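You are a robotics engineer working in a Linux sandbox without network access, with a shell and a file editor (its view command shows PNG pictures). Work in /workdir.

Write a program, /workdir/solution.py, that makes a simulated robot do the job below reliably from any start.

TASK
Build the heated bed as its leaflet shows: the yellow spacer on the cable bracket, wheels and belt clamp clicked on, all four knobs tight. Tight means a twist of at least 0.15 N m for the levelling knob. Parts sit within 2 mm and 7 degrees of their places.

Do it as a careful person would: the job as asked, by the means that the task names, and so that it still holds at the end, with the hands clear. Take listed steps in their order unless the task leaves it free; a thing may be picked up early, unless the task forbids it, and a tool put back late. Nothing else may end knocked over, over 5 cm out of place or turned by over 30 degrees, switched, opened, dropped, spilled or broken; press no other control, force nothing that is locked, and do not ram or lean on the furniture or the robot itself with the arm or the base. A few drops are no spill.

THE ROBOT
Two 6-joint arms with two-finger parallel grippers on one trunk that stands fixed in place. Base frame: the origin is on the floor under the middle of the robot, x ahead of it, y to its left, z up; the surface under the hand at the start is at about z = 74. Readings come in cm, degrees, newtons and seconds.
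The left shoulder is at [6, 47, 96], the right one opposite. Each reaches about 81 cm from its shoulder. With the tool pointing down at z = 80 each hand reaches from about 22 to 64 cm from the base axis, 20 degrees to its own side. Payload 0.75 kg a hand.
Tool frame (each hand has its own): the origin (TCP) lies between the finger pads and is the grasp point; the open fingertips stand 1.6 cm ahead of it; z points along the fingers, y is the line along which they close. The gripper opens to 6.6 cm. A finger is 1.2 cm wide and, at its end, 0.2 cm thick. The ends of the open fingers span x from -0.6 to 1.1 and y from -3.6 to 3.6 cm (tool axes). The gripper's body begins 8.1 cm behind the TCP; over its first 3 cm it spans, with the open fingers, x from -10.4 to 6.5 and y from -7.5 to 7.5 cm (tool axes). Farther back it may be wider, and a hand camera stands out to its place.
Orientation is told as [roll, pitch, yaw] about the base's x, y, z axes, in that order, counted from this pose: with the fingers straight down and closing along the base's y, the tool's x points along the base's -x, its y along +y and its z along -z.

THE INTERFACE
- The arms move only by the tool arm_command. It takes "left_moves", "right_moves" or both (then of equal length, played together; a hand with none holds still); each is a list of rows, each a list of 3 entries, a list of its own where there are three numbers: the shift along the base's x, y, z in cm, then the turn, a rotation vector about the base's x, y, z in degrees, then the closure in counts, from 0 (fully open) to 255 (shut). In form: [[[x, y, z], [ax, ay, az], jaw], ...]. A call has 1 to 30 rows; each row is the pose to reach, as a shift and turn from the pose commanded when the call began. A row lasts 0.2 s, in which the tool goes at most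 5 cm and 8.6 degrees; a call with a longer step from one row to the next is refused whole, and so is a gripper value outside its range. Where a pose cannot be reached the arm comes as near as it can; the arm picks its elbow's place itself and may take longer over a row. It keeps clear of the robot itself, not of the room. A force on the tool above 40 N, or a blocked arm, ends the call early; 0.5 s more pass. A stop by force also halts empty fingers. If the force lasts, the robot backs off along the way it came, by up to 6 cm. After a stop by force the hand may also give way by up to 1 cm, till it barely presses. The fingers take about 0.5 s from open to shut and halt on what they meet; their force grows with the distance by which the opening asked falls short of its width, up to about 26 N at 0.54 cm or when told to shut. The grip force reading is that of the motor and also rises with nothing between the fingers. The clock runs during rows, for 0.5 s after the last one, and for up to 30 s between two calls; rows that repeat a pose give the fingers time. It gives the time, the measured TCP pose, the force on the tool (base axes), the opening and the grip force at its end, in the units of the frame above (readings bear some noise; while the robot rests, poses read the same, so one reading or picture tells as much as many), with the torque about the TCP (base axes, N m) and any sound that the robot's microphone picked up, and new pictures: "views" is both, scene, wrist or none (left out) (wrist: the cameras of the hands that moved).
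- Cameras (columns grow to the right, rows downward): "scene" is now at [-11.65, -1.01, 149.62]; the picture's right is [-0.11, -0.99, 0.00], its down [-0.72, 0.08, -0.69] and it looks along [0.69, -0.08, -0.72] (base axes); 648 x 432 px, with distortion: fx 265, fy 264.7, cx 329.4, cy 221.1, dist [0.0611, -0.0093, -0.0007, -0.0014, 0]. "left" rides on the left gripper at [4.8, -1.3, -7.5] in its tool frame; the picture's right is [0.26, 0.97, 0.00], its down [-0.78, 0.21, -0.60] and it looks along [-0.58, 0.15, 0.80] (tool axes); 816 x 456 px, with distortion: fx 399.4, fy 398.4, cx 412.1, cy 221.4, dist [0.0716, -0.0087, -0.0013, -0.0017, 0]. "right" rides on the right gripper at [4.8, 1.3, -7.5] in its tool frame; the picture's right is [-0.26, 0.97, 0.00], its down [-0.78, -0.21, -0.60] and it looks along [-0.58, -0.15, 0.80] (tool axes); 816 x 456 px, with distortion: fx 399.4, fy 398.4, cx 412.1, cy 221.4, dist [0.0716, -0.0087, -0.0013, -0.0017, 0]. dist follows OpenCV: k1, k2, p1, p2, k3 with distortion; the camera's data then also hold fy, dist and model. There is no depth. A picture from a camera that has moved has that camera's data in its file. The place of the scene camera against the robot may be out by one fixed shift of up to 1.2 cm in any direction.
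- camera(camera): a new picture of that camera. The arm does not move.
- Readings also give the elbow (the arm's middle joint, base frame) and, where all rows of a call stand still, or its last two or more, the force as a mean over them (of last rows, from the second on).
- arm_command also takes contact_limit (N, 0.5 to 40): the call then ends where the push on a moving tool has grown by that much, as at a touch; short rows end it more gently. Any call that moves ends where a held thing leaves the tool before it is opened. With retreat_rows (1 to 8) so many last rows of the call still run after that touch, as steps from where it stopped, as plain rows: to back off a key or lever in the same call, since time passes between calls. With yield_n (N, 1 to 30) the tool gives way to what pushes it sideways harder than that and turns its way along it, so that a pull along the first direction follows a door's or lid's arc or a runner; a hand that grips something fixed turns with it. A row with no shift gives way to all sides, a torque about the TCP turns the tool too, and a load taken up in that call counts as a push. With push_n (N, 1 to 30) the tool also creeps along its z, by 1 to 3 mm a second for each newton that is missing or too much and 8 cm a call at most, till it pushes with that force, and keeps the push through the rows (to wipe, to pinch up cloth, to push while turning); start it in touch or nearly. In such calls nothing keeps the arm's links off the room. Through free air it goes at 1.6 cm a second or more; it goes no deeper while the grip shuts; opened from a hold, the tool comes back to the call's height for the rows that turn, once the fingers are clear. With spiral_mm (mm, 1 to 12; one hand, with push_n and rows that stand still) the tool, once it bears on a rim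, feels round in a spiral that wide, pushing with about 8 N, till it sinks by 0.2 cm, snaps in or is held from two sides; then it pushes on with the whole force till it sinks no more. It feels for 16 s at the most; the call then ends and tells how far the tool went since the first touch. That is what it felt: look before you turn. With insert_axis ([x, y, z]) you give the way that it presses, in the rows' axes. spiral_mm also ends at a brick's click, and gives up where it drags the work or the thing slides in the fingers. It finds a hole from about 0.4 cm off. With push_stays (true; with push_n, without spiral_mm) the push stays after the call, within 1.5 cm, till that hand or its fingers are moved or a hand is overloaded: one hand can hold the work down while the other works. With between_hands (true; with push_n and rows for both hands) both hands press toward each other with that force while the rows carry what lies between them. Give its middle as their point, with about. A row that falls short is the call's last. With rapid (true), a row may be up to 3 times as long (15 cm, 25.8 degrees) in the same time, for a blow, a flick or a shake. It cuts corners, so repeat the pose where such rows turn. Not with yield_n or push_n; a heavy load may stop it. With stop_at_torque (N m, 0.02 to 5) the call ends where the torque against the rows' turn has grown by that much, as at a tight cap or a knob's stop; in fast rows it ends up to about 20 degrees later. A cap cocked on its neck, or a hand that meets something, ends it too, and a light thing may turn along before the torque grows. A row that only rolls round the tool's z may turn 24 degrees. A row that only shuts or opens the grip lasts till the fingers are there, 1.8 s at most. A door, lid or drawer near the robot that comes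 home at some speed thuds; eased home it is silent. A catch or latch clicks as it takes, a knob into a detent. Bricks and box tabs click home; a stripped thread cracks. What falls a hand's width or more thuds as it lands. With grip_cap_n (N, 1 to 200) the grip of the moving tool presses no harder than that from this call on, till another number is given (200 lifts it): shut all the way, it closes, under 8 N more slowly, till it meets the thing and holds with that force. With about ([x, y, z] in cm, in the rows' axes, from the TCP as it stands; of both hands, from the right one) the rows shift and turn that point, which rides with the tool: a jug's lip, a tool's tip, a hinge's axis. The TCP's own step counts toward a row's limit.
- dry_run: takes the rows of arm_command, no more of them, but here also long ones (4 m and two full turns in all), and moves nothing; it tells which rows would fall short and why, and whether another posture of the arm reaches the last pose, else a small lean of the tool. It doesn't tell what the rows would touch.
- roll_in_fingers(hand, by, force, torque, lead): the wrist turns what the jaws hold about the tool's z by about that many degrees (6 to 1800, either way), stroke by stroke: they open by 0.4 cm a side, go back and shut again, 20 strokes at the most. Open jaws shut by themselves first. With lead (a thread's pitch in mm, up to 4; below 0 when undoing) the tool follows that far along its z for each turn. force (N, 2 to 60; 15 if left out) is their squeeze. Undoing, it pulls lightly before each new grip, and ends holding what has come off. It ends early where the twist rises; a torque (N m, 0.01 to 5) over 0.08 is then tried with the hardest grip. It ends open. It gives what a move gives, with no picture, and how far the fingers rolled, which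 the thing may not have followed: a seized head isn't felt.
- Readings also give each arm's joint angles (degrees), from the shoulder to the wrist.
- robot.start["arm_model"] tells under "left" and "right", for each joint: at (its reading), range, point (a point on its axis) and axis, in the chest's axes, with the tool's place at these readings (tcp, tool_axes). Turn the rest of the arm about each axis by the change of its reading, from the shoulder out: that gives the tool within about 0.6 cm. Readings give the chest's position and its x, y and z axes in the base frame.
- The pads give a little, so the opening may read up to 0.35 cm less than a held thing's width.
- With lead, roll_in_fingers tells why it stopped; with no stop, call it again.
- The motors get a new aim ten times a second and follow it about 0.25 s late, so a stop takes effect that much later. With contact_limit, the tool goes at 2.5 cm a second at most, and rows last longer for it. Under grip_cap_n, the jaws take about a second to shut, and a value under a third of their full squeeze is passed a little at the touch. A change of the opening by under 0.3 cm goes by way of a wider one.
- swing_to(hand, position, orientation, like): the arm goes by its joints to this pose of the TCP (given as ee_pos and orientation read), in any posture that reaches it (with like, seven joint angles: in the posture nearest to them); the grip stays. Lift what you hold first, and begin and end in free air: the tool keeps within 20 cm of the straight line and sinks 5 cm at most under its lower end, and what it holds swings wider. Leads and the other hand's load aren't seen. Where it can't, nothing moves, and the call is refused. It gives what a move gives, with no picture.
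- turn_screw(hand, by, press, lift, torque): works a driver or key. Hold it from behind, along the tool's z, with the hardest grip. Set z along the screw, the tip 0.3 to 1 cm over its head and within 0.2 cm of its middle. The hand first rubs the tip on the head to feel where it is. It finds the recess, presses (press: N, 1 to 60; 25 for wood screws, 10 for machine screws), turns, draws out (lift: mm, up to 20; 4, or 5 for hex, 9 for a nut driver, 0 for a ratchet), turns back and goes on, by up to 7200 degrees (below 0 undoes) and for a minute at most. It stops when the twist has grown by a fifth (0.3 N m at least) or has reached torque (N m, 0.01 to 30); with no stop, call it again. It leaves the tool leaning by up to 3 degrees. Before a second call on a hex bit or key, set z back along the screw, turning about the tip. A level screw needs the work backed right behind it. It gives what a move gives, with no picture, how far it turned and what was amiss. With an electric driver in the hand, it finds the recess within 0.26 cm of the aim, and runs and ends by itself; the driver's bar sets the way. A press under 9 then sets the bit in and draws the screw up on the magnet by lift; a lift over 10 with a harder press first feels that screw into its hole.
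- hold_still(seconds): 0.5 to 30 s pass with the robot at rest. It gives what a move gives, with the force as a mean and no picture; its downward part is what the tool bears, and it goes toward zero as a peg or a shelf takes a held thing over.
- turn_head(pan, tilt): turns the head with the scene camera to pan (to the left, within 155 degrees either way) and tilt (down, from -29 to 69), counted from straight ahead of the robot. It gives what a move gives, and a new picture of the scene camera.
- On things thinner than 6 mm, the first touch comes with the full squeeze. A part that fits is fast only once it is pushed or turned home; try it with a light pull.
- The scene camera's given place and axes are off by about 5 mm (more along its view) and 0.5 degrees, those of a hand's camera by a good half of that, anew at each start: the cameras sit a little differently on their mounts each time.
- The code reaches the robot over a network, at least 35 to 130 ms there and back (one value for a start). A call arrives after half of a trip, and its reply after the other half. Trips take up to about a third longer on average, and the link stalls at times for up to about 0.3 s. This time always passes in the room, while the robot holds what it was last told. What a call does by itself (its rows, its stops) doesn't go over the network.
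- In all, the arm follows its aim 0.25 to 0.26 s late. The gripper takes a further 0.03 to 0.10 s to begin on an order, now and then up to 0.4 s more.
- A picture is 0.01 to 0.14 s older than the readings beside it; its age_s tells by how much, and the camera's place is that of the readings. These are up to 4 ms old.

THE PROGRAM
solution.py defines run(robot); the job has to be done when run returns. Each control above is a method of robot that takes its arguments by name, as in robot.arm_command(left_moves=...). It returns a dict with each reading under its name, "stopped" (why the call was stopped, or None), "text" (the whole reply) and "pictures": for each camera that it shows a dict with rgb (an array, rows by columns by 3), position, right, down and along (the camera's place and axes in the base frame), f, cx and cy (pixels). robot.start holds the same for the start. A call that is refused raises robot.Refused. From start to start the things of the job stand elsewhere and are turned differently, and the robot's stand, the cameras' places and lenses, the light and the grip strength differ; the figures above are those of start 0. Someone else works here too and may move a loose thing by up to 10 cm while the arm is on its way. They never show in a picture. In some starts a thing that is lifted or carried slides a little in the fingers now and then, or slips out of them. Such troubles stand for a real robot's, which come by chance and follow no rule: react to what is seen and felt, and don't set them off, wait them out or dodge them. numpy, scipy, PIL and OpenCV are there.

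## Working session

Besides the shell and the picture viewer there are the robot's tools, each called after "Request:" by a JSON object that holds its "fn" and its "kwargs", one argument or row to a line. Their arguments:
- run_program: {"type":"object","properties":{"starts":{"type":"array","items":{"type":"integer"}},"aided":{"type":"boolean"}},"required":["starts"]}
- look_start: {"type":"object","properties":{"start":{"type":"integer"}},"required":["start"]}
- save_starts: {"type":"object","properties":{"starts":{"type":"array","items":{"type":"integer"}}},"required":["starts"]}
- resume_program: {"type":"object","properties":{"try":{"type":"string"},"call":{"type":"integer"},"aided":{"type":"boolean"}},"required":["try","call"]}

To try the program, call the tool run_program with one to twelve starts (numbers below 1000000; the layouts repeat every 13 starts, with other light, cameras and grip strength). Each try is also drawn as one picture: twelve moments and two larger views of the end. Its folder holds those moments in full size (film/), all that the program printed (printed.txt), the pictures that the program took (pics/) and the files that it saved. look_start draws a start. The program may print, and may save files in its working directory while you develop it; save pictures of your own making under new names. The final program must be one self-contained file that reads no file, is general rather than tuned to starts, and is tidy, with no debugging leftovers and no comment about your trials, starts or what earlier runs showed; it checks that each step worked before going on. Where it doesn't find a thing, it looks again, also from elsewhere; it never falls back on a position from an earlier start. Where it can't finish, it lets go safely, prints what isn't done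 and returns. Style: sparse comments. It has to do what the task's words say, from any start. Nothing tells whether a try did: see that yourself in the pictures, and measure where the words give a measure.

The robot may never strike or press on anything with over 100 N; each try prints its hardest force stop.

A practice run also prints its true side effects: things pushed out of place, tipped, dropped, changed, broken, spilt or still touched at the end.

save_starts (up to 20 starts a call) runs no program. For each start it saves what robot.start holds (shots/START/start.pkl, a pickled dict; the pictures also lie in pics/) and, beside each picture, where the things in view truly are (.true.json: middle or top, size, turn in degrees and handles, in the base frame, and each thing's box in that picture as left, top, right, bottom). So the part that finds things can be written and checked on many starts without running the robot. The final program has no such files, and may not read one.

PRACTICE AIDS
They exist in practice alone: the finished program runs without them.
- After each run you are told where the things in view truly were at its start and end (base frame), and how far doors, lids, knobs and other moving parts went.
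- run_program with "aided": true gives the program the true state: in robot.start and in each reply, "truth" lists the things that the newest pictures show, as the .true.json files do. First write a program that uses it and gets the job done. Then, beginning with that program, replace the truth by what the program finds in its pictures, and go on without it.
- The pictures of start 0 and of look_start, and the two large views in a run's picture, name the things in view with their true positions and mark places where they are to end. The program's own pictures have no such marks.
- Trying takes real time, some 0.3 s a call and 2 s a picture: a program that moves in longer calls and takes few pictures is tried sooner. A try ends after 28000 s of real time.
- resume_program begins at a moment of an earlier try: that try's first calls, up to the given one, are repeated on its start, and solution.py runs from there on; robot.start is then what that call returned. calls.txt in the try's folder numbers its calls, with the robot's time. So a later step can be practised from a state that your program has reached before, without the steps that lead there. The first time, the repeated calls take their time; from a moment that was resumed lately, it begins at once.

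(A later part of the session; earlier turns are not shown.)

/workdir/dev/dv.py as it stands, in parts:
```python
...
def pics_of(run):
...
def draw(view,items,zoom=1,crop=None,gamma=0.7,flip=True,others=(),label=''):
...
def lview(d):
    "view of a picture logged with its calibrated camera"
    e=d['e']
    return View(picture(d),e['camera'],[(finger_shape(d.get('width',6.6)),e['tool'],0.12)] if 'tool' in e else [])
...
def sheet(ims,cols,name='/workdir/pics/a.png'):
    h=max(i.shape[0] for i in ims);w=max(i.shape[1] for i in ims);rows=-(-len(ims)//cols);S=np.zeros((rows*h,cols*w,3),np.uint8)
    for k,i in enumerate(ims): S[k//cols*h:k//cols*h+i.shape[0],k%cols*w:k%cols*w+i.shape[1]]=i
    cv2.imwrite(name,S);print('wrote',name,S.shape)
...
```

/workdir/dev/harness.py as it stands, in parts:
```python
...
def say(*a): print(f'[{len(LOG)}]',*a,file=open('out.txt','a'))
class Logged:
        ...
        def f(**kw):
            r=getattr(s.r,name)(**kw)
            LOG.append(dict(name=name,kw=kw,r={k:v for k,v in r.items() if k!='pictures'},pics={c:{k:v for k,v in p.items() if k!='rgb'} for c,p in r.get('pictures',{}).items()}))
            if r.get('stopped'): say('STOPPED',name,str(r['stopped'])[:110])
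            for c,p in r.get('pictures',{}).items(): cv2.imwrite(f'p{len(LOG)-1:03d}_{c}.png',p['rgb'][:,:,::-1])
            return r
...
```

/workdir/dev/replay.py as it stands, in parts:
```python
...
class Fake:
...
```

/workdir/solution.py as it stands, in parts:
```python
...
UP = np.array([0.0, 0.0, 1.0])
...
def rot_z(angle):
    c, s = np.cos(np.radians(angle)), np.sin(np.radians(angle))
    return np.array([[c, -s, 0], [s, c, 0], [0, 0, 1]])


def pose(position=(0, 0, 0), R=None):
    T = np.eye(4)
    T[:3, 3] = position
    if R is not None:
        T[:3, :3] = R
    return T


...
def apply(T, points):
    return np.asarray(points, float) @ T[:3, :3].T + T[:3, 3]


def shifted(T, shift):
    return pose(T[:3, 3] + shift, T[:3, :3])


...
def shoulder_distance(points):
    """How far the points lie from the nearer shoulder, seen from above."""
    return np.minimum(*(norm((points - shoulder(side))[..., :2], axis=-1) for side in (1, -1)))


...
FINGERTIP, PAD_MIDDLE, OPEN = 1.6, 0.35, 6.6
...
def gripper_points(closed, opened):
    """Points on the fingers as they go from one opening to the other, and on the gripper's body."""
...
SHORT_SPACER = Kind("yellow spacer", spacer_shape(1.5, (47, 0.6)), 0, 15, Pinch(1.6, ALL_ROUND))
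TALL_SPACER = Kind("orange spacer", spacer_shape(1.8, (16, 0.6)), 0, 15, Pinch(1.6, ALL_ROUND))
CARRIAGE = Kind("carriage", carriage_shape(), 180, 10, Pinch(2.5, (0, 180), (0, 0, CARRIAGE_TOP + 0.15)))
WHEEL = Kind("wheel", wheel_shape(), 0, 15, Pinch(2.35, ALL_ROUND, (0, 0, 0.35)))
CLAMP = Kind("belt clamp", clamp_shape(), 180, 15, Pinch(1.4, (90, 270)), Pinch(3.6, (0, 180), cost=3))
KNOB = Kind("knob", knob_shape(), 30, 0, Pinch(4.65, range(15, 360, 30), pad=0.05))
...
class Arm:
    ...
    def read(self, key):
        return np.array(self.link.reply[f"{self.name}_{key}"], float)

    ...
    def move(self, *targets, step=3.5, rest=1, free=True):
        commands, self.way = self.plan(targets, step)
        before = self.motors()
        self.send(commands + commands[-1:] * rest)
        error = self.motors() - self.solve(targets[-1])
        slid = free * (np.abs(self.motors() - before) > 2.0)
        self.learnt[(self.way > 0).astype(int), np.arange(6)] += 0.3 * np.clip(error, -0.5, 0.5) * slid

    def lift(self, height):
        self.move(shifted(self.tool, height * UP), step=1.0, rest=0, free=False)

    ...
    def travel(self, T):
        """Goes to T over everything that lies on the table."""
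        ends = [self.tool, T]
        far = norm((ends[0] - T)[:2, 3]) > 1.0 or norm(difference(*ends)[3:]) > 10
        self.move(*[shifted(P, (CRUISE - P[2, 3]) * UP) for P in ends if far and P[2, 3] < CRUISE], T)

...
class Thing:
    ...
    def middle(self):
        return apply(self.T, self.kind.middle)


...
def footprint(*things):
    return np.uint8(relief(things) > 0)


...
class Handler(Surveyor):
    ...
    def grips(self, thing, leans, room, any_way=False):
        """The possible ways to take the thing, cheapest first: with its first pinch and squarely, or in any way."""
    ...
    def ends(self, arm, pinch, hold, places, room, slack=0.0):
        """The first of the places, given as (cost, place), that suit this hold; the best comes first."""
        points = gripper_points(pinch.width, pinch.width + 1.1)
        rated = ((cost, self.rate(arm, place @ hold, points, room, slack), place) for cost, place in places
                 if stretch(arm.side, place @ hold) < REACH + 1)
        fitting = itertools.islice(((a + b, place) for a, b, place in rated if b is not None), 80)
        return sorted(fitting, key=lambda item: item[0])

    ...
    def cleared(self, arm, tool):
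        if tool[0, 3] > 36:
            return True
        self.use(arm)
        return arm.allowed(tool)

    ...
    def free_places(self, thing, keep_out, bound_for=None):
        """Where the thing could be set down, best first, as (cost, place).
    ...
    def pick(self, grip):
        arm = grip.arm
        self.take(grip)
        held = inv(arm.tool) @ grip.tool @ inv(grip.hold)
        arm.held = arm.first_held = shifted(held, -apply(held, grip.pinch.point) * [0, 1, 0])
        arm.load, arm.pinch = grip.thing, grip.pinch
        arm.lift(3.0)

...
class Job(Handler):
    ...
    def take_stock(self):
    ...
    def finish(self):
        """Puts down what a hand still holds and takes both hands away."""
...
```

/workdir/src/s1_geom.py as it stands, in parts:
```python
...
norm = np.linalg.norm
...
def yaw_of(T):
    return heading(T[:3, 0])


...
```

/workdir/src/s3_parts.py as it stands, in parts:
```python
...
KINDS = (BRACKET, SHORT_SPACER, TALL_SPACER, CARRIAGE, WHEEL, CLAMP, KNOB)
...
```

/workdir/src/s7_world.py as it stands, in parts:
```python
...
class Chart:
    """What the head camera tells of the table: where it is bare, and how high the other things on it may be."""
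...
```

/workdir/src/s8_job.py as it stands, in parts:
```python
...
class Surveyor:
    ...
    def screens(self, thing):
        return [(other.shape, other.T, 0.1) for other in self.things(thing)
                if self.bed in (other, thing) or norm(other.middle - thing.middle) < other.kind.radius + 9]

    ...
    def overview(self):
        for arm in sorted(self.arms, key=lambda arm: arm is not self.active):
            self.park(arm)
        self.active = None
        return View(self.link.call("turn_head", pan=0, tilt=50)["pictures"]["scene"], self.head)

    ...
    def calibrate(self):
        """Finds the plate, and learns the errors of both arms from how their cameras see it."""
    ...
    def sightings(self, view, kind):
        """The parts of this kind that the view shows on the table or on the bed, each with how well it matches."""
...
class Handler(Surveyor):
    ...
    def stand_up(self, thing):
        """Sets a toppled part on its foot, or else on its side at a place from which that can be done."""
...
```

```bash
cd /workdir/dev; cat > build.sh <<'E'
#!/bin/bash
cd /workdir; cat src/s*.py dev/harness.py $(for f in "$@"; do echo dev/$f.py; done) > dev/test_build.py; python3 -m py_compile dev/test_build.py
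echo "exec(compile(open('/workdir/dev/test_build.py').read(),'test_build.py','exec'))  # $(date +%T)" > solution.py
E
cat > x2.py <<'E'
def topple(job,thing,rng,how):
    room=job.room(thing)
    for grip in job.grips(thing,(40,35,30,20),room):
        if not job.cleared(grip.arm,grip.tool): continue
        tilt=rng.choice([75,90,105]) 
        for tilt in (tilt,90,70,55):
          for sg in (1,-1):
            h0=grip.hold
            R=rot_z(0); c=thing.kind.middle
            axis=h0[:3,1]
            ch=pose(c+(0,0,thing.kind.radius-c[2]+how))@pose(R=Rotation.from_rotvec(axis*sg*tilt,degrees=True).as_matrix())@pose(-c)
            hold=ch@h0
            if apply(hold,gripper_points(0,0)[-600:])[:,2].min()<1.0: continue
            places=job.free_places(Thing(KNOB,thing.T),0)[::7]
            for _,place in job.ends(grip.arm,grip.pinch,hold,places,room)[:5]:
                if job.cleared(grip.arm,place@hold):
                    say('TOPPLE',thing.kind.name,grip.arm.name,grip.lean,tilt,sg,place[:3,3])
                    job.pick(grip);arm=grip.arm
                    arm.travel(shifted(place@hold,3.5*UP));arm.move(place@hold)
                    arm.load=None;arm.grip(OPEN);arm.lift(8);job.loose.remove(thing);return True
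    say('TOPPLE none',thing.kind.name)
def main(robot):
    job=Job(robot);job.take_stock();job.lost=False
    rng=np.random.default_rng(int(abs(robot.start['left_ee_pos'][0])*100))
    carriage=footprint(*[t for t in job.loose if t.kind is CARRIAGE])
    for kind in [KNOB,[SHORT_SPACER,TALL_SPACER][rng.integers(2)],[WHEEL,CLAMP][rng.integers(2)]]:
        things=sorted([t for t in job.loose if t.kind is kind and not np.any(footprint(t)&carriage)],key=lambda t:shoulder_distance(t.middle))
        try:
            for t in things[:2]:
                if topple(job,t,rng,rng.choice([0.5,2,5])): break
        except Trouble as e:
            say('TROUBLE',e);job.take_stock()
    bad=0
    for k in range(7):
        try:
            job.take_stock()
            top=[t for t in job.loose if t.kind is not t.kind.upright]
            say('TOPPLED',[(t.kind.name,t.middle.round(1).tolist(),round(np.degrees(np.arccos(t.kind.attitude[2,2])))) for t in top],'n',len(job.loose),'t',job.link.reply['t'])
            if not top: break
            job.stand_up(top[bad%len(top)])
        except Trouble as e:
            say('TROUBLE',e);bad+=1
    job.finish()
E
./build.sh x2; cat ../solution.py
```

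```text
exec(compile(open('/workdir/dev/test_build.py').read(),'test_build.py','exec'))  # 13:20:36
```

Request:
{"fn": "run_program", "kwargs": {
  "starts": [26,28,30,33,35,36]
}}

```text
start 26: the program ran to its end; ended at 644 s after 230 calls; force stops 0; side effects: none; picture: runs/033_start26/film.png
truly, at the start (base frame, cm): heated bed plate middle [36.0, 4.5, 75.8], turned -91.0 degrees; cable bracket middle [53.1, 14.9, 74.7], turned -87.0 degrees; short bed spacer middle [57.4, 9.3, 74.7], turned -109.0 degrees; tall bed spacer middle [60.5, -21.2, 74.9], turned -31.0 degrees; tall bed spacer middle [52.4, 4.3, 74.9], turned 23.0 degrees; tall bed spacer middle [47.6, -18.6, 74.9], turned -135.0 degrees; bed carriage middle [44.9, 32.7, 76.2], turned -95.0 degrees; rail wheel middle [43.4, -12.3, 74.5], turned -124.0 degrees; rail wheel middle [34.3, -12.8, 74.5], turned 86.0 degrees; rail wheel middle [49.9, -24.6, 74.5], turned -108.0 degrees; rail wheel middle [43.2, -26.3, 74.5], turned -156.0 degrees; belt clamp middle [54.5, -28.5, 74.7], turned -38.0 degrees; levelling knob middle [26.0, -23.7, 74.7], turned -173.0 degrees; levelling knob middle [24.5, -33.2, 74.7], turned 155.0 degrees; levelling knob middle [60.3, -7.2, 74.7], turned 77.0 degrees; levelling knob middle [37.8, -37.1, 74.7], turned -100.0 degrees
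truly, at the end (base frame, cm): heated bed plate middle [36.0, 4.5, 75.8], turned -91.0 degrees; cable bracket middle [53.1, 14.9, 74.7], turned -87.0 degrees; short bed spacer middle [57.4, 9.3, 74.7], turned -109.0 degrees; tall bed spacer middle [60.5, -21.2, 74.9], turned -31.0 degrees; tall bed spacer middle [52.4, 4.3, 74.9], turned 23.0 degrees; tall bed spacer middle [39.8, -24.1, 74.9], turned -172.0 degrees; bed carriage middle [44.9, 32.7, 76.2], turned -95.0 degrees; rail wheel middle [43.4, -12.3, 74.5], turned -124.0 degrees; rail wheel middle [34.3, -12.8, 74.5], turned 86.0 degrees; rail wheel middle [49.9, -24.6, 74.5], turned -108.0 degrees; rail wheel middle [34.6, -27.0, 74.5], turned -157.0 degrees; belt clamp middle [54.5, -28.5, 74.7], turned -38.0 degrees; levelling knob middle [26.0, -23.7, 74.7], turned -173.0 degrees; levelling knob middle [28.6, -30.1, 74.7], turned 5.0 degrees; levelling knob middle [60.3, -7.2, 74.7], turned 77.0 degrees; levelling knob middle [37.8, -37.1, 74.7], turned -100.0 degrees

start 28: the program ran to its end; ended at 458 s after 196 calls; force stops 0; side effects: none; picture: runs/033_start28/film.png
truly, at the start (base frame, cm): heated bed plate middle [42.4, 3.1, 75.8], turned -97.0 degrees; cable bracket middle [60.1, 13.2, 74.7], turned -170.0 degrees; short bed spacer middle [35.5, -25.7, 74.7], turned 27.0 degrees; tall bed spacer middle [61.5, -21.0, 74.9], turned 123.0 degrees; tall bed spacer middle [48.7, -15.7, 74.9], turned -102.0 degrees; tall bed spacer middle [62.2, -15.5, 74.9], turned 62.0 degrees; bed carriage middle [45.9, 28.8, 75.0], turned -178.0 degrees; rail wheel middle [57.0, -19.4, 74.5], turned 29.0 degrees; rail wheel middle [25.2, -22.7, 74.5], turned 127.0 degrees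; rail wheel middle [60.1, -9.7, 74.5], turned 78.0 degrees; rail wheel middle [49.6, -32.3, 74.5], turned -29.0 degrees; belt clamp middle [59.6, 4.4, 74.7], turned -49.0 degrees; levelling knob middle [36.6, -32.6, 74.7], turned 60.0 degrees; levelling knob middle [41.0, -17.1, 74.7], turned 95.0 degrees; levelling knob middle [48.9, -23.0, 74.7], turned 60.0 degrees; levelling knob middle [71.0, -23.2, 74.7], turned 169.0 degrees
truly, at the end (base frame, cm): heated bed plate middle [42.4, 3.1, 75.8], turned -97.0 degrees; cable bracket middle [60.1, 13.2, 74.7], turned -170.0 degrees; short bed spacer middle [40.0, -27.5, 74.7], turned -96.0 degrees; tall bed spacer middle [61.5, -21.0, 74.9], turned 123.0 degrees; tall bed spacer middle [48.7, -15.7, 74.9], turned -102.0 degrees; tall bed spacer middle [62.2, -15.5, 74.9], turned 62.0 degrees; bed carriage middle [45.9, 28.8, 75.0], turned -178.0 degrees; rail wheel middle [57.0, -19.4, 74.5], turned 29.0 degrees; rail wheel middle [32.8, -13.0, 74.5], turned -174.0 degrees; rail wheel middle [60.1, -9.7, 74.5], turned 78.0 degrees; rail wheel middle [49.6, -32.3, 74.5], turned -29.0 degrees; belt clamp middle [59.6, 4.4, 74.7], turned -49.0 degrees; levelling knob middle [28.4, -19.8, 74.7], turned -150.0 degrees; levelling knob middle [41.0, -17.1, 74.7], turned 95.0 degrees; levelling knob middle [48.9, -23.0, 74.7], turned 60.0 degrees; levelling knob middle [71.0, -23.2, 74.7], turned 169.0 degrees

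start 30: the program ran to its end; ended at 917 s after 497 calls; force stops 0; side effects: none; picture: runs/033_start30/film.png
truly, at the start (base frame, cm): heated bed plate middle [40.0, 5.0, 75.8], turned -87.0 degrees; cable bracket middle [57.8, 25.9, 74.7], turned -100.0 degrees; short bed spacer middle [59.3, -18.8, 74.7], turned -122.0 degrees; tall bed spacer middle [57.1, -0.1, 74.9], turned -177.0 degrees; tall bed spacer middle [60.6, -24.1, 74.9], turned 1.0 degrees; tall bed spacer middle [31.3, -30.8, 74.9], turned 91.0 degrees; bed carriage middle [51.8, 29.9, 75.9], turned 96.0 degrees; rail wheel middle [51.5, -26.4, 74.5], turned -92.0 degrees; rail wheel middle [30.4, -26.1, 74.5], turned 99.0 degrees; rail wheel middle [30.2, -17.8, 74.5], turned 9.0 degrees; rail wheel middle [32.2, -11.8, 74.5], turned -177.0 degrees; belt clamp middle [36.4, -31.0, 74.7], turned 96.0 degrees; levelling knob middle [59.9, -12.7, 74.7], turned 52.0 degrees; levelling knob middle [41.7, -21.9, 74.7], turned 46.0 degrees; levelling knob middle [46.4, -13.5, 74.7], turned -65.0 degrees; levelling knob middle [44.3, -30.2, 74.7], turned 67.0 degrees
truly, at the end (base frame, cm): heated bed plate middle [40.0, 5.0, 75.8], turned -87.0 degrees; cable bracket middle [57.8, 25.9, 74.7], turned -100.0 degrees; short bed spacer middle [65.8, -20.3, 74.7], turned -114.0 degrees; tall bed spacer middle [57.1, -0.1, 74.9], turned -177.0 degrees; tall bed spacer middle [60.6, -24.1, 74.9], turned 1.0 degrees; tall bed spacer middle [31.3, -30.8, 74.9], turned 91.0 degrees; bed carriage middle [51.8, 29.9, 75.9], turned 96.0 degrees; rail wheel middle [51.5, -26.4, 74.5], turned -92.0 degrees; rail wheel middle [42.8, -29.8, 74.5], turned -63.0 degrees; rail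 wheel middle [29.9, -17.8, 74.5], turned 9.0 degrees; rail wheel middle [32.2, -11.8, 74.5], turned -177.0 degrees; belt clamp middle [36.4, -31.0, 74.7], turned 96.0 degrees; levelling knob middle [59.9, -12.7, 74.7], turned 52.0 degrees; levelling knob middle [41.7, -21.9, 74.7], turned 46.0 degrees; levelling knob middle [46.4, -13.5, 74.7], turned -65.0 degrees; levelling knob middle [51.4, -19.5, 74.7], turned 32.0 degrees

start 33: the program ran to its end; ended at 954 s after 317 calls; force stops 1, the hardest at 42 N; side effects: none; picture: runs/033_start33/film.png
truly, at the start (base frame, cm): heated bed plate middle [44.0, -9.0, 75.8], turned -90.0 degrees; cable bracket middle [62.4, 6.7, 74.7], turned -19.0 degrees; short bed spacer middle [63.2, -20.9, 74.7], turned -103.0 degrees; tall bed spacer middle [64.5, -30.3, 74.9], turned 61.0 degrees; tall bed spacer middle [49.2, -40.1, 74.9], turned 157.0 degrees; tall bed spacer middle [60.4, -3.8, 74.9], turned 147.0 degrees; bed carriage middle [55.1, 19.3, 76.5], turned 26.0 degrees; rail wheel middle [66.3, -14.3, 74.5], turned 71.0 degrees; rail wheel middle [65.1, -39.4, 74.5], turned 164.0 degrees; rail wheel middle [49.6, -24.5, 74.5], turned 103.0 degrees; rail wheel middle [42.2, -35.9, 74.5], turned -150.0 degrees; belt clamp middle [56.1, -37.0, 74.7], turned 145.0 degrees; levelling knob middle [27.7, -25.2, 74.7], turned 98.0 degrees; levelling knob middle [38.4, -27.1, 74.7], turned -76.0 degrees; levelling knob middle [55.7, -28.3, 74.7], turned -159.0 degrees; levelling knob middle [33.0, -40.7, 74.7], turned 58.0 degrees
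truly, at the end (base frame, cm): heated bed plate middle [44.0, -9.0, 75.8], turned -90.0 degrees; cable bracket middle [62.4, 6.7, 74.7], turned -19.0 degrees; short bed spacer middle [63.2, -20.9, 74.7], turned -103.0 degrees; tall bed spacer middle [64.5, -30.3, 74.9], turned 61.0 degrees; tall bed spacer middle [39.6, -40.8, 74.7], turned 16.0 degrees; tall bed spacer middle [60.4, -3.8, 74.9], turned 147.0 degrees; bed carriage middle [55.1, 19.3, 76.5], turned 26.0 degrees; rail wheel middle [66.3, -14.3, 74.5], turned 71.0 degrees; rail wheel middle [65.1, -39.4, 74.5], turned 164.0 degrees; rail wheel middle [49.6, -24.5, 74.5], turned 103.0 degrees; rail wheel middle [42.2, -35.9, 74.5], turned -150.0 degrees; belt clamp middle [56.1, -37.0, 74.7], turned 145.0 degrees; levelling knob middle [27.7, -25.2, 74.7], turned 98.0 degrees; levelling knob middle [38.4, -27.1, 74.7], turned -76.0 degrees; levelling knob middle [55.7, -28.3, 74.7], turned -159.0 degrees; levelling knob middle [45.0, -29.4, 74.7], turned -152.0 degrees

start 35: the program ran to its end; ended at 873 s after 345 calls; force stops 0; side effects: none; picture: runs/033_start35/film.png
truly, at the start (base frame, cm): heated bed plate middle [39.0, -4.0, 75.8], turned -90.0 degrees; cable bracket middle [57.9, 15.4, 74.7], turned 124.0 degrees; short bed spacer middle [22.3, -37.9, 74.7], turned 143.0 degrees; tall bed spacer middle [60.4, -20.1, 74.9], turned 19.0 degrees; tall bed spacer middle [36.4, -29.5, 74.9], turned 8.0 degrees; tall bed spacer middle [55.3, -27.2, 74.9], turned 63.0 degrees; bed carriage middle [39.4, 24.1, 76.4], turned 83.0 degrees; rail wheel middle [58.9, -32.1, 74.5], turned -84.0 degrees; rail wheel middle [35.5, -20.5, 74.5], turned -138.0 degrees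; rail wheel middle [55.7, -2.8, 74.5], turned 38.0 degrees; rail wheel middle [54.9, -8.3, 74.5], turned 57.0 degrees; belt clamp middle [52.7, -21.1, 74.7], turned -73.0 degrees; levelling knob middle [22.7, -14.8, 74.7], turned -172.0 degrees; levelling knob middle [44.5, -31.2, 74.7], turned -172.0 degrees; levelling knob middle [27.9, -31.4, 74.7], turned -50.0 degrees; levelling knob middle [43.3, -21.5, 74.7], turned 165.0 degrees
truly, at the end (base frame, cm): heated bed plate middle [39.0, -4.0, 75.8], turned -90.0 degrees; cable bracket middle [57.9, 15.4, 74.7], turned 124.0 degrees; short bed spacer middle [33.9, -34.0, 74.7], turned -79.0 degrees; tall bed spacer middle [60.4, -20.1, 74.9], turned 19.0 degrees; tall bed spacer middle [36.4, -29.5, 74.9], turned 9.0 degrees; tall bed spacer middle [55.3, -27.2, 74.9], turned 63.0 degrees; bed carriage middle [39.4, 24.1, 76.4], turned 83.0 degrees; rail wheel middle [58.9, -32.1, 74.5], turned -84.0 degrees; rail wheel middle [36.6, -33.6, 74.5], turned -72.0 degrees; rail wheel middle [55.7, -2.8, 74.5], turned 38.0 degrees; rail wheel middle [54.9, -8.3, 74.5], turned 57.0 degrees; belt clamp middle [52.7, -21.1, 74.7], turned -73.0 degrees; levelling knob middle [22.7, -14.8, 74.7], turned -172.0 degrees; levelling knob middle [44.5, -31.2, 74.7], turned -172.0 degrees; levelling knob middle [28.6, -24.6, 74.7], turned -179.0 degrees; levelling knob middle [43.3, -21.5, 74.7], turned 165.0 degrees

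start 36: the program ran to its end; ended at 810 s after 288 calls; force stops 0; side effects: none; picture: runs/033_start36/film.png
truly, at the start (base frame, cm): heated bed plate middle [40.4, -4.1, 75.8], turned 86.0 degrees; cable bracket middle [62.3, 4.3, 74.7], turned -165.0 degrees; short bed spacer middle [57.2, -18.2, 74.7], turned -94.0 degrees; tall bed spacer middle [62.5, -12.1, 74.9], turned 103.0 degrees; tall bed spacer middle [29.7, -24.1, 74.9], turned 138.0 degrees; tall bed spacer middle [46.2, -38.2, 74.9], turned -36.0 degrees; bed carriage middle [52.6, 22.5, 76.0], turned 93.0 degrees; rail wheel middle [35.9, -25.6, 74.5], turned -14.0 degrees; rail wheel middle [47.2, -43.4, 74.5], turned -95.0 degrees; rail wheel middle [29.7, -39.2, 74.5], turned 159.0 degrees; rail wheel middle [50.5, -33.6, 74.5], turned -40.0 degrees; belt clamp middle [70.4, -35.7, 74.7], turned 129.0 degrees; levelling knob middle [45.1, -27.2, 74.7], turned -114.0 degrees; levelling knob middle [35.8, -35.2, 74.7], turned -71.0 degrees; levelling knob middle [63.5, -20.6, 74.7], turned 149.0 degrees; levelling knob middle [55.4, -40.9, 74.7], turned -97.0 degrees
truly, at the end (base frame, cm):
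```

```bash
cd /workdir; for s in 26 28 30 33 35 36; do echo == $s; grep -E "TOPPLE|STAND|TROUBLE|STOPPED|missing \['" runs/033_start$s/out.txt | sed -E 's/SURVEY.*missing/missing/' | cut -c1-220; done
```

```text
== 26
[62] TOPPLE knob right 20 75 1 [ 32.8 -29.   74. ]
[73] TOPPLE orange spacer right 20 70 1 [ 36.4 -27.8  74. ]
[83] TOPPLE wheel right 20 55 1 [ 35.2 -26.6  74. ]
[116] TOPPLED [('orange spacer', [40.8, -29.0, 74.8], 87), ('wheel', [54.1, -29.0, 75.2], 78)] n 15 t 270.5
[116] STAND orange spacer right lean -35 tilt 0 [ 40.75 -28.95  74.83] -> [ 40.  -24.2  74. ] 53 t 270.5
[158] TOPPLED [('wheel', [54.1, -29.0, 75.2], 79)] n 15 t 394.0
[158] TROUBLE the wheel has fallen over and cannot be stood up
[181] TOPPLED [('wheel', [54.1, -29.0, 75.2], 79)] n 15 t 472.1
[181] TROUBLE the wheel has fallen over and cannot be stood up
[204] TOPPLED [('wheel', [54.1, -29.0, 75.2], 79)] n 15 t 552.3
[204] TROUBLE the wheel has fallen over and cannot be stood up
[227] TOPPLED [] n 15 t 636.4
== 28
[59] TOPPLE knob right 20 70 1 [ 30.4 -18.2  74. ]
[72] TOPPLE yellow spacer right 20 70 1 [ 31.6 -17.   74. ]
[85] TOPPLE wheel right 20 55 1 [ 31.6 -18.2  74. ]
[110] TOPPLED [('yellow spacer', [34.8, -14.2, 74.8], 89), ('wheel', [31.8, -18.8, 75.0], 39)] n 15 t 253.2
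[115] STAND yellow spacer right lean 45 tilt 0 [ 34.84 -14.21  74.79] -> [ 40.  -27.8  74. ] 62 t 253.2
[150] TOPPLED [('wheel', [31.7, -18.8, 75.0], 39)] n 15 t 349.6
[159] STAND wheel right lean 0 tilt 0 [ 31.75 -18.76  75.  ] -> [ 32.8 -13.4  74. ] 12 t 349.6
[193] TOPPLED [] n 15 t 445.5
== 30
[112] missing ['bracket']
[112] TOPPLE knob right 20 75 1 [ 35.2 -18.2  74. ]
[122] TOPPLE yellow spacer right 20 70 1 [ 46.  -30.2  74. ]
[124] TROUBLE the yellow spacer is not where it was seen
[206] missing ['bracket']
[211] TOPPLE wheel right 20 55 1 [ 43.6 -30.2  74. ]
[303] missing ['bracket']
[303] TOPPLED [('wheel', [69.9, 27.1, 75.1], 46), ('knob', [31.9, -17.1, 75.2], 16)] n 14 t 563.4
[303] TROUBLE the wheel has fallen over and cannot be stood up
[384] missing ['bracket']
[384] TOPPLED [('wheel', [69.9, 27.0, 75.1], 47), ('knob', [31.9, -17.1, 75.2], 16)] n 14 t 733.6
[398] STAND knob right lean 0 tilt 0 [ 31.89 -17.11  75.16] -> [ 50.8 -19.4  74. ] 18 t 738.8
[494] missing ['bracket']
[494] TOPPLED [] n 14 t 909.8
== 33
[77] TOPPLE knob right 20 75 1 [ 47.2 -31.4  74. ]
[88] TOPPLE orange spacer right 20 70 1 [ 36.4 -39.8  74. ]
[98] TOPPLE wheel right 20 75 1 [ 36.4 -39.8  74. ]
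[102] STOPPED arm_command stopped in row 12 (right hand): the force on the tool passed its limit at 42 N (the readings are from after th
[102] TROUBLE the right arm stopped: stopped in row 12 (right hand): the force on the tool passed its limit at 42 N (the readings are from after the stop); the commanded pose is now the measured one
[141] TOPPLED [('orange spacer', [44.3, -39.0, 74.8], 91)] n 15 t 357.4
[141] STAND orange spacer right lean 0 tilt 90 [ 44.26 -39.02  74.79] -> [ 49.6 -39.8  74. ] 10 t 357.4
[191] TOPPLED [('orange spacer', [50.4, -39.7, 75.1], 119)] n 15 t 493.3
[191] TROUBLE the orange spacer has fallen over and cannot be stood up
[224] TOPPLED [('orange spacer', [50.1, -39.6, 74.9], 98)] n 15 t 604.2
[224] STAND orange spacer right lean 0 tilt 90 [ 50.12 -39.6   74.9 ] -> [ 40. -41.  74.] 20 t 604.2
[257] TOPPLED [('orange spacer', [40.1, -41.0, 75.1], 111)] n 15 t 702.5
[257] TROUBLE the orange spacer has fallen over and cannot be stood up
[276] TOPPLED [('orange spacer', [40.1, -41.0, 75.1], 112)] n 15 t 788.6
[276] TROUBLE the orange spacer has fallen over and cannot be stood up
[295] TOPPLED [('orange spacer', [40.1, -41.0, 75.1], 114)] n 15 t 866.6
[295] TROUBLE the orange spacer has fallen over and cannot be stood up
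[314] TOPPLED [('orange spacer', [40.1, -41.0, 75.1], 112)] n 15 t 943.7
[314] TROUBLE the orange spacer has fallen over and cannot be stood up
== 35
[78] TOPPLE knob right 20 70 1 [ 30.4 -23.   74. ]
[90] TOPPLE yellow spacer right 20 70 1 [ 30.4 -35.   74. ]
[102] TOPPLE wheel right 20 70 1 [ 30.4 -27.8  74. ]
[144] TOPPLED [('yellow spacer', [33.8, -34.1, 74.8], 88)] n 15 t 306.7
[144] TROUBLE the yellow spacer has fallen over and cannot be stood up
[177] TOPPLED [('yellow spacer', [33.8, -34.1, 74.8], 89)] n 15 t 397.5
[177] TROUBLE the yellow spacer has fallen over and cannot be stood up
[210] TOPPLED [('yellow spacer', [33.8, -34.1, 74.8], 89)] n 15 t 491.6
[210] TROUBLE the yellow spacer has fallen over and cannot be stood up
[243] TOPPLED [('yellow spacer', [33.8, -34.1, 74.8], 90)] n 15 t 587.4
[243] TROUBLE the yellow spacer has fallen over and cannot be stood up
[276] TOPPLED [('yellow spacer', [33.8, -34.1, 74.8], 87)] n 15 t 683.9
[276] TROUBLE the yellow spacer has fallen over and cannot be stood up
[309] TOPPLED [('yellow spacer', [33.8, -34.1, 74.8], 90)] n 15 t 777.2
[309] TROUBLE the yellow spacer has fallen over and cannot be stood up
[342] TOPPLED [('yellow spacer', [33.8, -34.1, 74.8], 89)] n 15 t 866.9
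[342] TROUBLE the yellow spacer has fallen over and cannot be stood up
== 36
[61] TOPPLE knob right 20 70 1 [ 30.4 -30.2  74. ]
[71] TOPPLE yellow spacer right 20 70 1 [ 41.2 -33.8  74. ]
[82] TOPPLE wheel right 20 70 1 [ 38.8 -36.2  74. ]
[122] TOPPLED [('yellow spacer', [43.9, -31.6, 74.8], 94), ('wheel', [39.2, -35.5, 75.2], 91)] n 15 t 300.1
[122] STAND yellow spacer right lean 0 tilt 90 [ 43.91 -31.63  74.83] -> [ 41.2 -20.6  74. ] 14 t 300.1
[170] TOPPLED [('yellow spacer', [41.2, -20.1, 74.8], 91), ('wheel', [39.1, -35.4, 75.2], 86)] n 15 t 442.3
[171] STAND yellow spacer right lean -40 tilt 0 [ 41.24 -20.12  74.8 ] -> [ 34.  -20.6  74. ] 57 t 442.3
[172] TROUBLE the right arm stopped: a pose was out of reach
[206] TOPPLED [('yellow spacer', [34.5, -18.2, 74.8], 89), ('wheel', [39.1, -35.4, 75.2], 92)] n 15 t 575.6
[206] STAND wheel right lean -40 tilt 0 [ 39.15 -35.44  75.2 ] -> [ 40.  -21.8  74. ] 88 t 575.6
[244] TOPPLED [('yellow spacer', [34.5, -18.2, 74.8], 89)] n 15 t 693.4
[250] STAND yellow spacer right lean 45 tilt 0 [ 34.45 -18.17  74.8 ] -> [ 38.8 -31.4  74. ] 61 t 693.4
[285] TOPPLED [] n 15 t 800.1
```

```bash
cd /workdir/dev; cat > v8.py <<'E'
from replay import *
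import sys
from multiprocessing import Pool
def work(a):
    run,lo,hi,kinds=a
    job=Job(Fake(run,70));job.calibrate();job.chart=Chart(job.overview(),job.bed)
    job.handled=set(KINDS);out=[]
    for d in [d for d in pics_of(run) if lo<d['i']<hi and d['cam']!='scene']:
        v=lview(d)
        for kind in kinds:
            kind=globals()[kind]
            S=list(job.sightings(v,kind))
            for m,t in S:
                if t.kind is not kind:
                    up=[round(a,2) for a,b in S if b.kind is kind and norm(b.middle-t.middle)<1.5]
                    tilt=round(np.degrees(np.arccos(t.kind.attitude[2,2])))
                    if not up or up[0]<m+0.03:
                        out.append((f"{run} {d['i']} {kind.name} {m:.2f} up {up} {t.middle.round(1)} yaw {yaw_of(t.T):.0f} tilt {tilt}",draw(v,[(t.shape,t.T)],3,64,others=job.screens(t),label=f"{run[-2:]} {d['i']} {m:.2f} t{tilt}")))
    return out
if __name__=='__main__':
    R=Pool(4).map(work,eval(sys.argv[1]));R=[x for r in R for x in r]
    for s,_ in R: print(s)
    sheet([i for _,i in R][:28],7)
E
nproc; time python3 v8.py "[('033_start33',150,260,['TALL_SPACER','KNOB']),('033_start26',84,160,['WHEEL','KNOB','TALL_SPACER']),('033_start30',220,304,['WHEEL','KNOB']),('033_start28',86,110,['WHEEL','KNOB','SHORT_SPACER'])]"
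```

```text
2
033_start33 156 orange spacer 0.77 up [] [ 49.8 -39.6  74.8] yaw -74 tilt 89
033_start33 176 knob 0.82 up [0.84] [ 28.1 -25.4  74.9] yaw -137 tilt 6
033_start33 190 orange spacer 0.68 up [] [ 50.4 -39.7  75.1] yaw -46 tilt 119
033_start33 209 knob 0.83 up [0.85] [ 28.1 -25.4  74.9] yaw -138 tilt 5
033_start33 223 orange spacer 0.69 up [] [ 50.1 -39.6  74.9] yaw -69 tilt 98
033_start33 225 orange spacer 0.57 up [] [ 49.8 -39.6  74.9] yaw -72 tilt 95
033_start33 236 orange spacer 0.59 up [] [ 40.  -40.9  74.9] yaw -72 tilt 95
033_start33 254 orange spacer 0.70 up [] [ 40.1 -41.   75.1] yaw -77 tilt 111
033_start33 256 knob 0.82 up [0.85] [ 28.1 -25.4  74.9] yaw -138 tilt 6
033_start26 104 wheel 0.56 up [] [66.2 -3.  75.1] yaw 3 tilt 51
033_start26 106 wheel 0.75 up [] [ 54.1 -29.   75.2] yaw -38 tilt 78
033_start26 108 wheel 0.55 up [] [ 66.4 -18.4  75.1] yaw 2 tilt 51
033_start26 108 orange spacer 0.80 up [] [ 40.8 -29.   74.8] yaw -101 tilt 87
033_start26 110 wheel 0.58 up [] [ 54.  -28.5  75.1] yaw -37 tilt 53
033_start26 110 orange spacer 0.76 up [] [ 40.8 -28.7  74.8] yaw -100 tilt 90
033_start26 115 wheel 0.56 up [] [66.1  6.  75.1] yaw 1 tilt 51
033_start26 118 orange spacer 0.78 up [] [ 40.7 -28.9  74.8] yaw 79 tilt 92
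033_start26 146 wheel 0.55 up [] [66.1 -3.  75.1] yaw 2 tilt 51
033_start26 148 wheel 0.79 up [] [ 54.1 -29.   75.2] yaw -38 tilt 79
033_start26 150 wheel 0.57 up [] [ 60.7 -21.4  75.2] yaw 92 tilt 106
033_start26 152 knob 0.86 up [0.88] [ 26.2 -23.7  74.9] yaw -98 tilt 6
033_start26 152 knob 0.79 up [0.81] [ 28.8 -30.   74.9] yaw 133 tilt 6
033_start30 231 knob 0.78 up [] [ 31.9 -17.1  75.2] yaw 18 tilt 16
033_start30 237 wheel 0.56 up [] [ 60.8 -23.9  75.2] yaw 88 tilt 107
033_start30 239 wheel 0.63 up [] [ 35.8 -30.8  75.2] yaw -84 tilt 80
033_start30 242 knob 0.72 up [] [ 31.7 -16.7  75.2] yaw 16 tilt 16
033_start30 244 wheel 0.58 up [] [71.1 10.1 75.1] yaw 4 tilt 47
033_start30 244 wheel 0.67 up [] [69.9 27.1 75.1] yaw 4 tilt 46
033_start30 253 wheel 0.57 up [] [ 36.1 -31.5  75.2] yaw 97 tilt 84
033_start30 259 knob 0.83 up [0.86] [ 46.2 -13.3  74.9] yaw -79 tilt 6
033_start30 261 wheel 0.58 up [] [57.   0.  75.2] yaw -44 tilt 105
033_start30 263 wheel 0.57 up [] [ 36.7 -30.8  75.2] yaw -84 tilt 60
033_start30 263 knob 0.76 up [] [ 32.  -17.2  75.2] yaw 20 tilt 16
033_start30 274 wheel 0.55 up [] [56.8 -0.2 75.2] yaw -101 tilt 105
033_start30 281 wheel 0.61 up [] [ 37.  -31.4  75.2] yaw 94 tilt 79
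033_start30 281 knob 0.78 up [] [ 32.5 -17.4  75.2] yaw 17 tilt 16
033_start30 283 wheel 0.55 up [] [ 33.  -19.3  75.1] yaw 95 tilt 52
033_start30 285 wheel 0.60 up [] [57.1  0.5 75.2] yaw 25 tilt 101
033_start30 285 wheel 0.56 up [] [ 60.6 -23.6  75.2] yaw 160 tilt 108
033_start30 287 wheel 0.60 up [] [56.8  0.4 75.2] yaw 18 tilt 105
033_start30 289 knob 0.75 up [] [ 32.3 -17.1  75.2] yaw 17 tilt 16
033_start30 292 wheel 0.59 up [] [56.7  0.1 75.2] yaw -63 tilt 101
033_start28 98 wheel 0.56 up [] [ 48.7 -16.1  75.2] yaw -130 tilt 104
033_start28 103 wheel 0.60 up [] [ 48.8 -16.1  75.2] yaw -91 tilt 105
033_start28 103 wheel 0.71 up [] [ 31.8 -18.8  75. ] yaw 10 tilt 39
033_start28 103 wheel 0.71 up [] [ 31.8 -18.8  75. ] yaw 10 tilt 39
033_start28 103 yellow spacer 0.81 up [] [ 34.8 -14.2  74.8] yaw 17 tilt 89
033_start28 105 wheel 0.58 up [] [59.3  4.5 75.2] yaw -49 tilt 94
033_start28 109 wheel 0.58 up [] [ 62.3 -15.8  75.2] yaw -43 tilt 106
033_start28 109 wheel 0.58 up [] [ 61.7 -21.3  75.2] yaw -55 tilt 106
033_start28 109 yellow spacer 0.81 up [] [ 35.1 -14.3  74.8] yaw -163 tilt 89
wrote /workdir/pics/a.png (768, 1344, 3)
real	4m43.687s
user	8m38.195s
sys	0m4.264s
```

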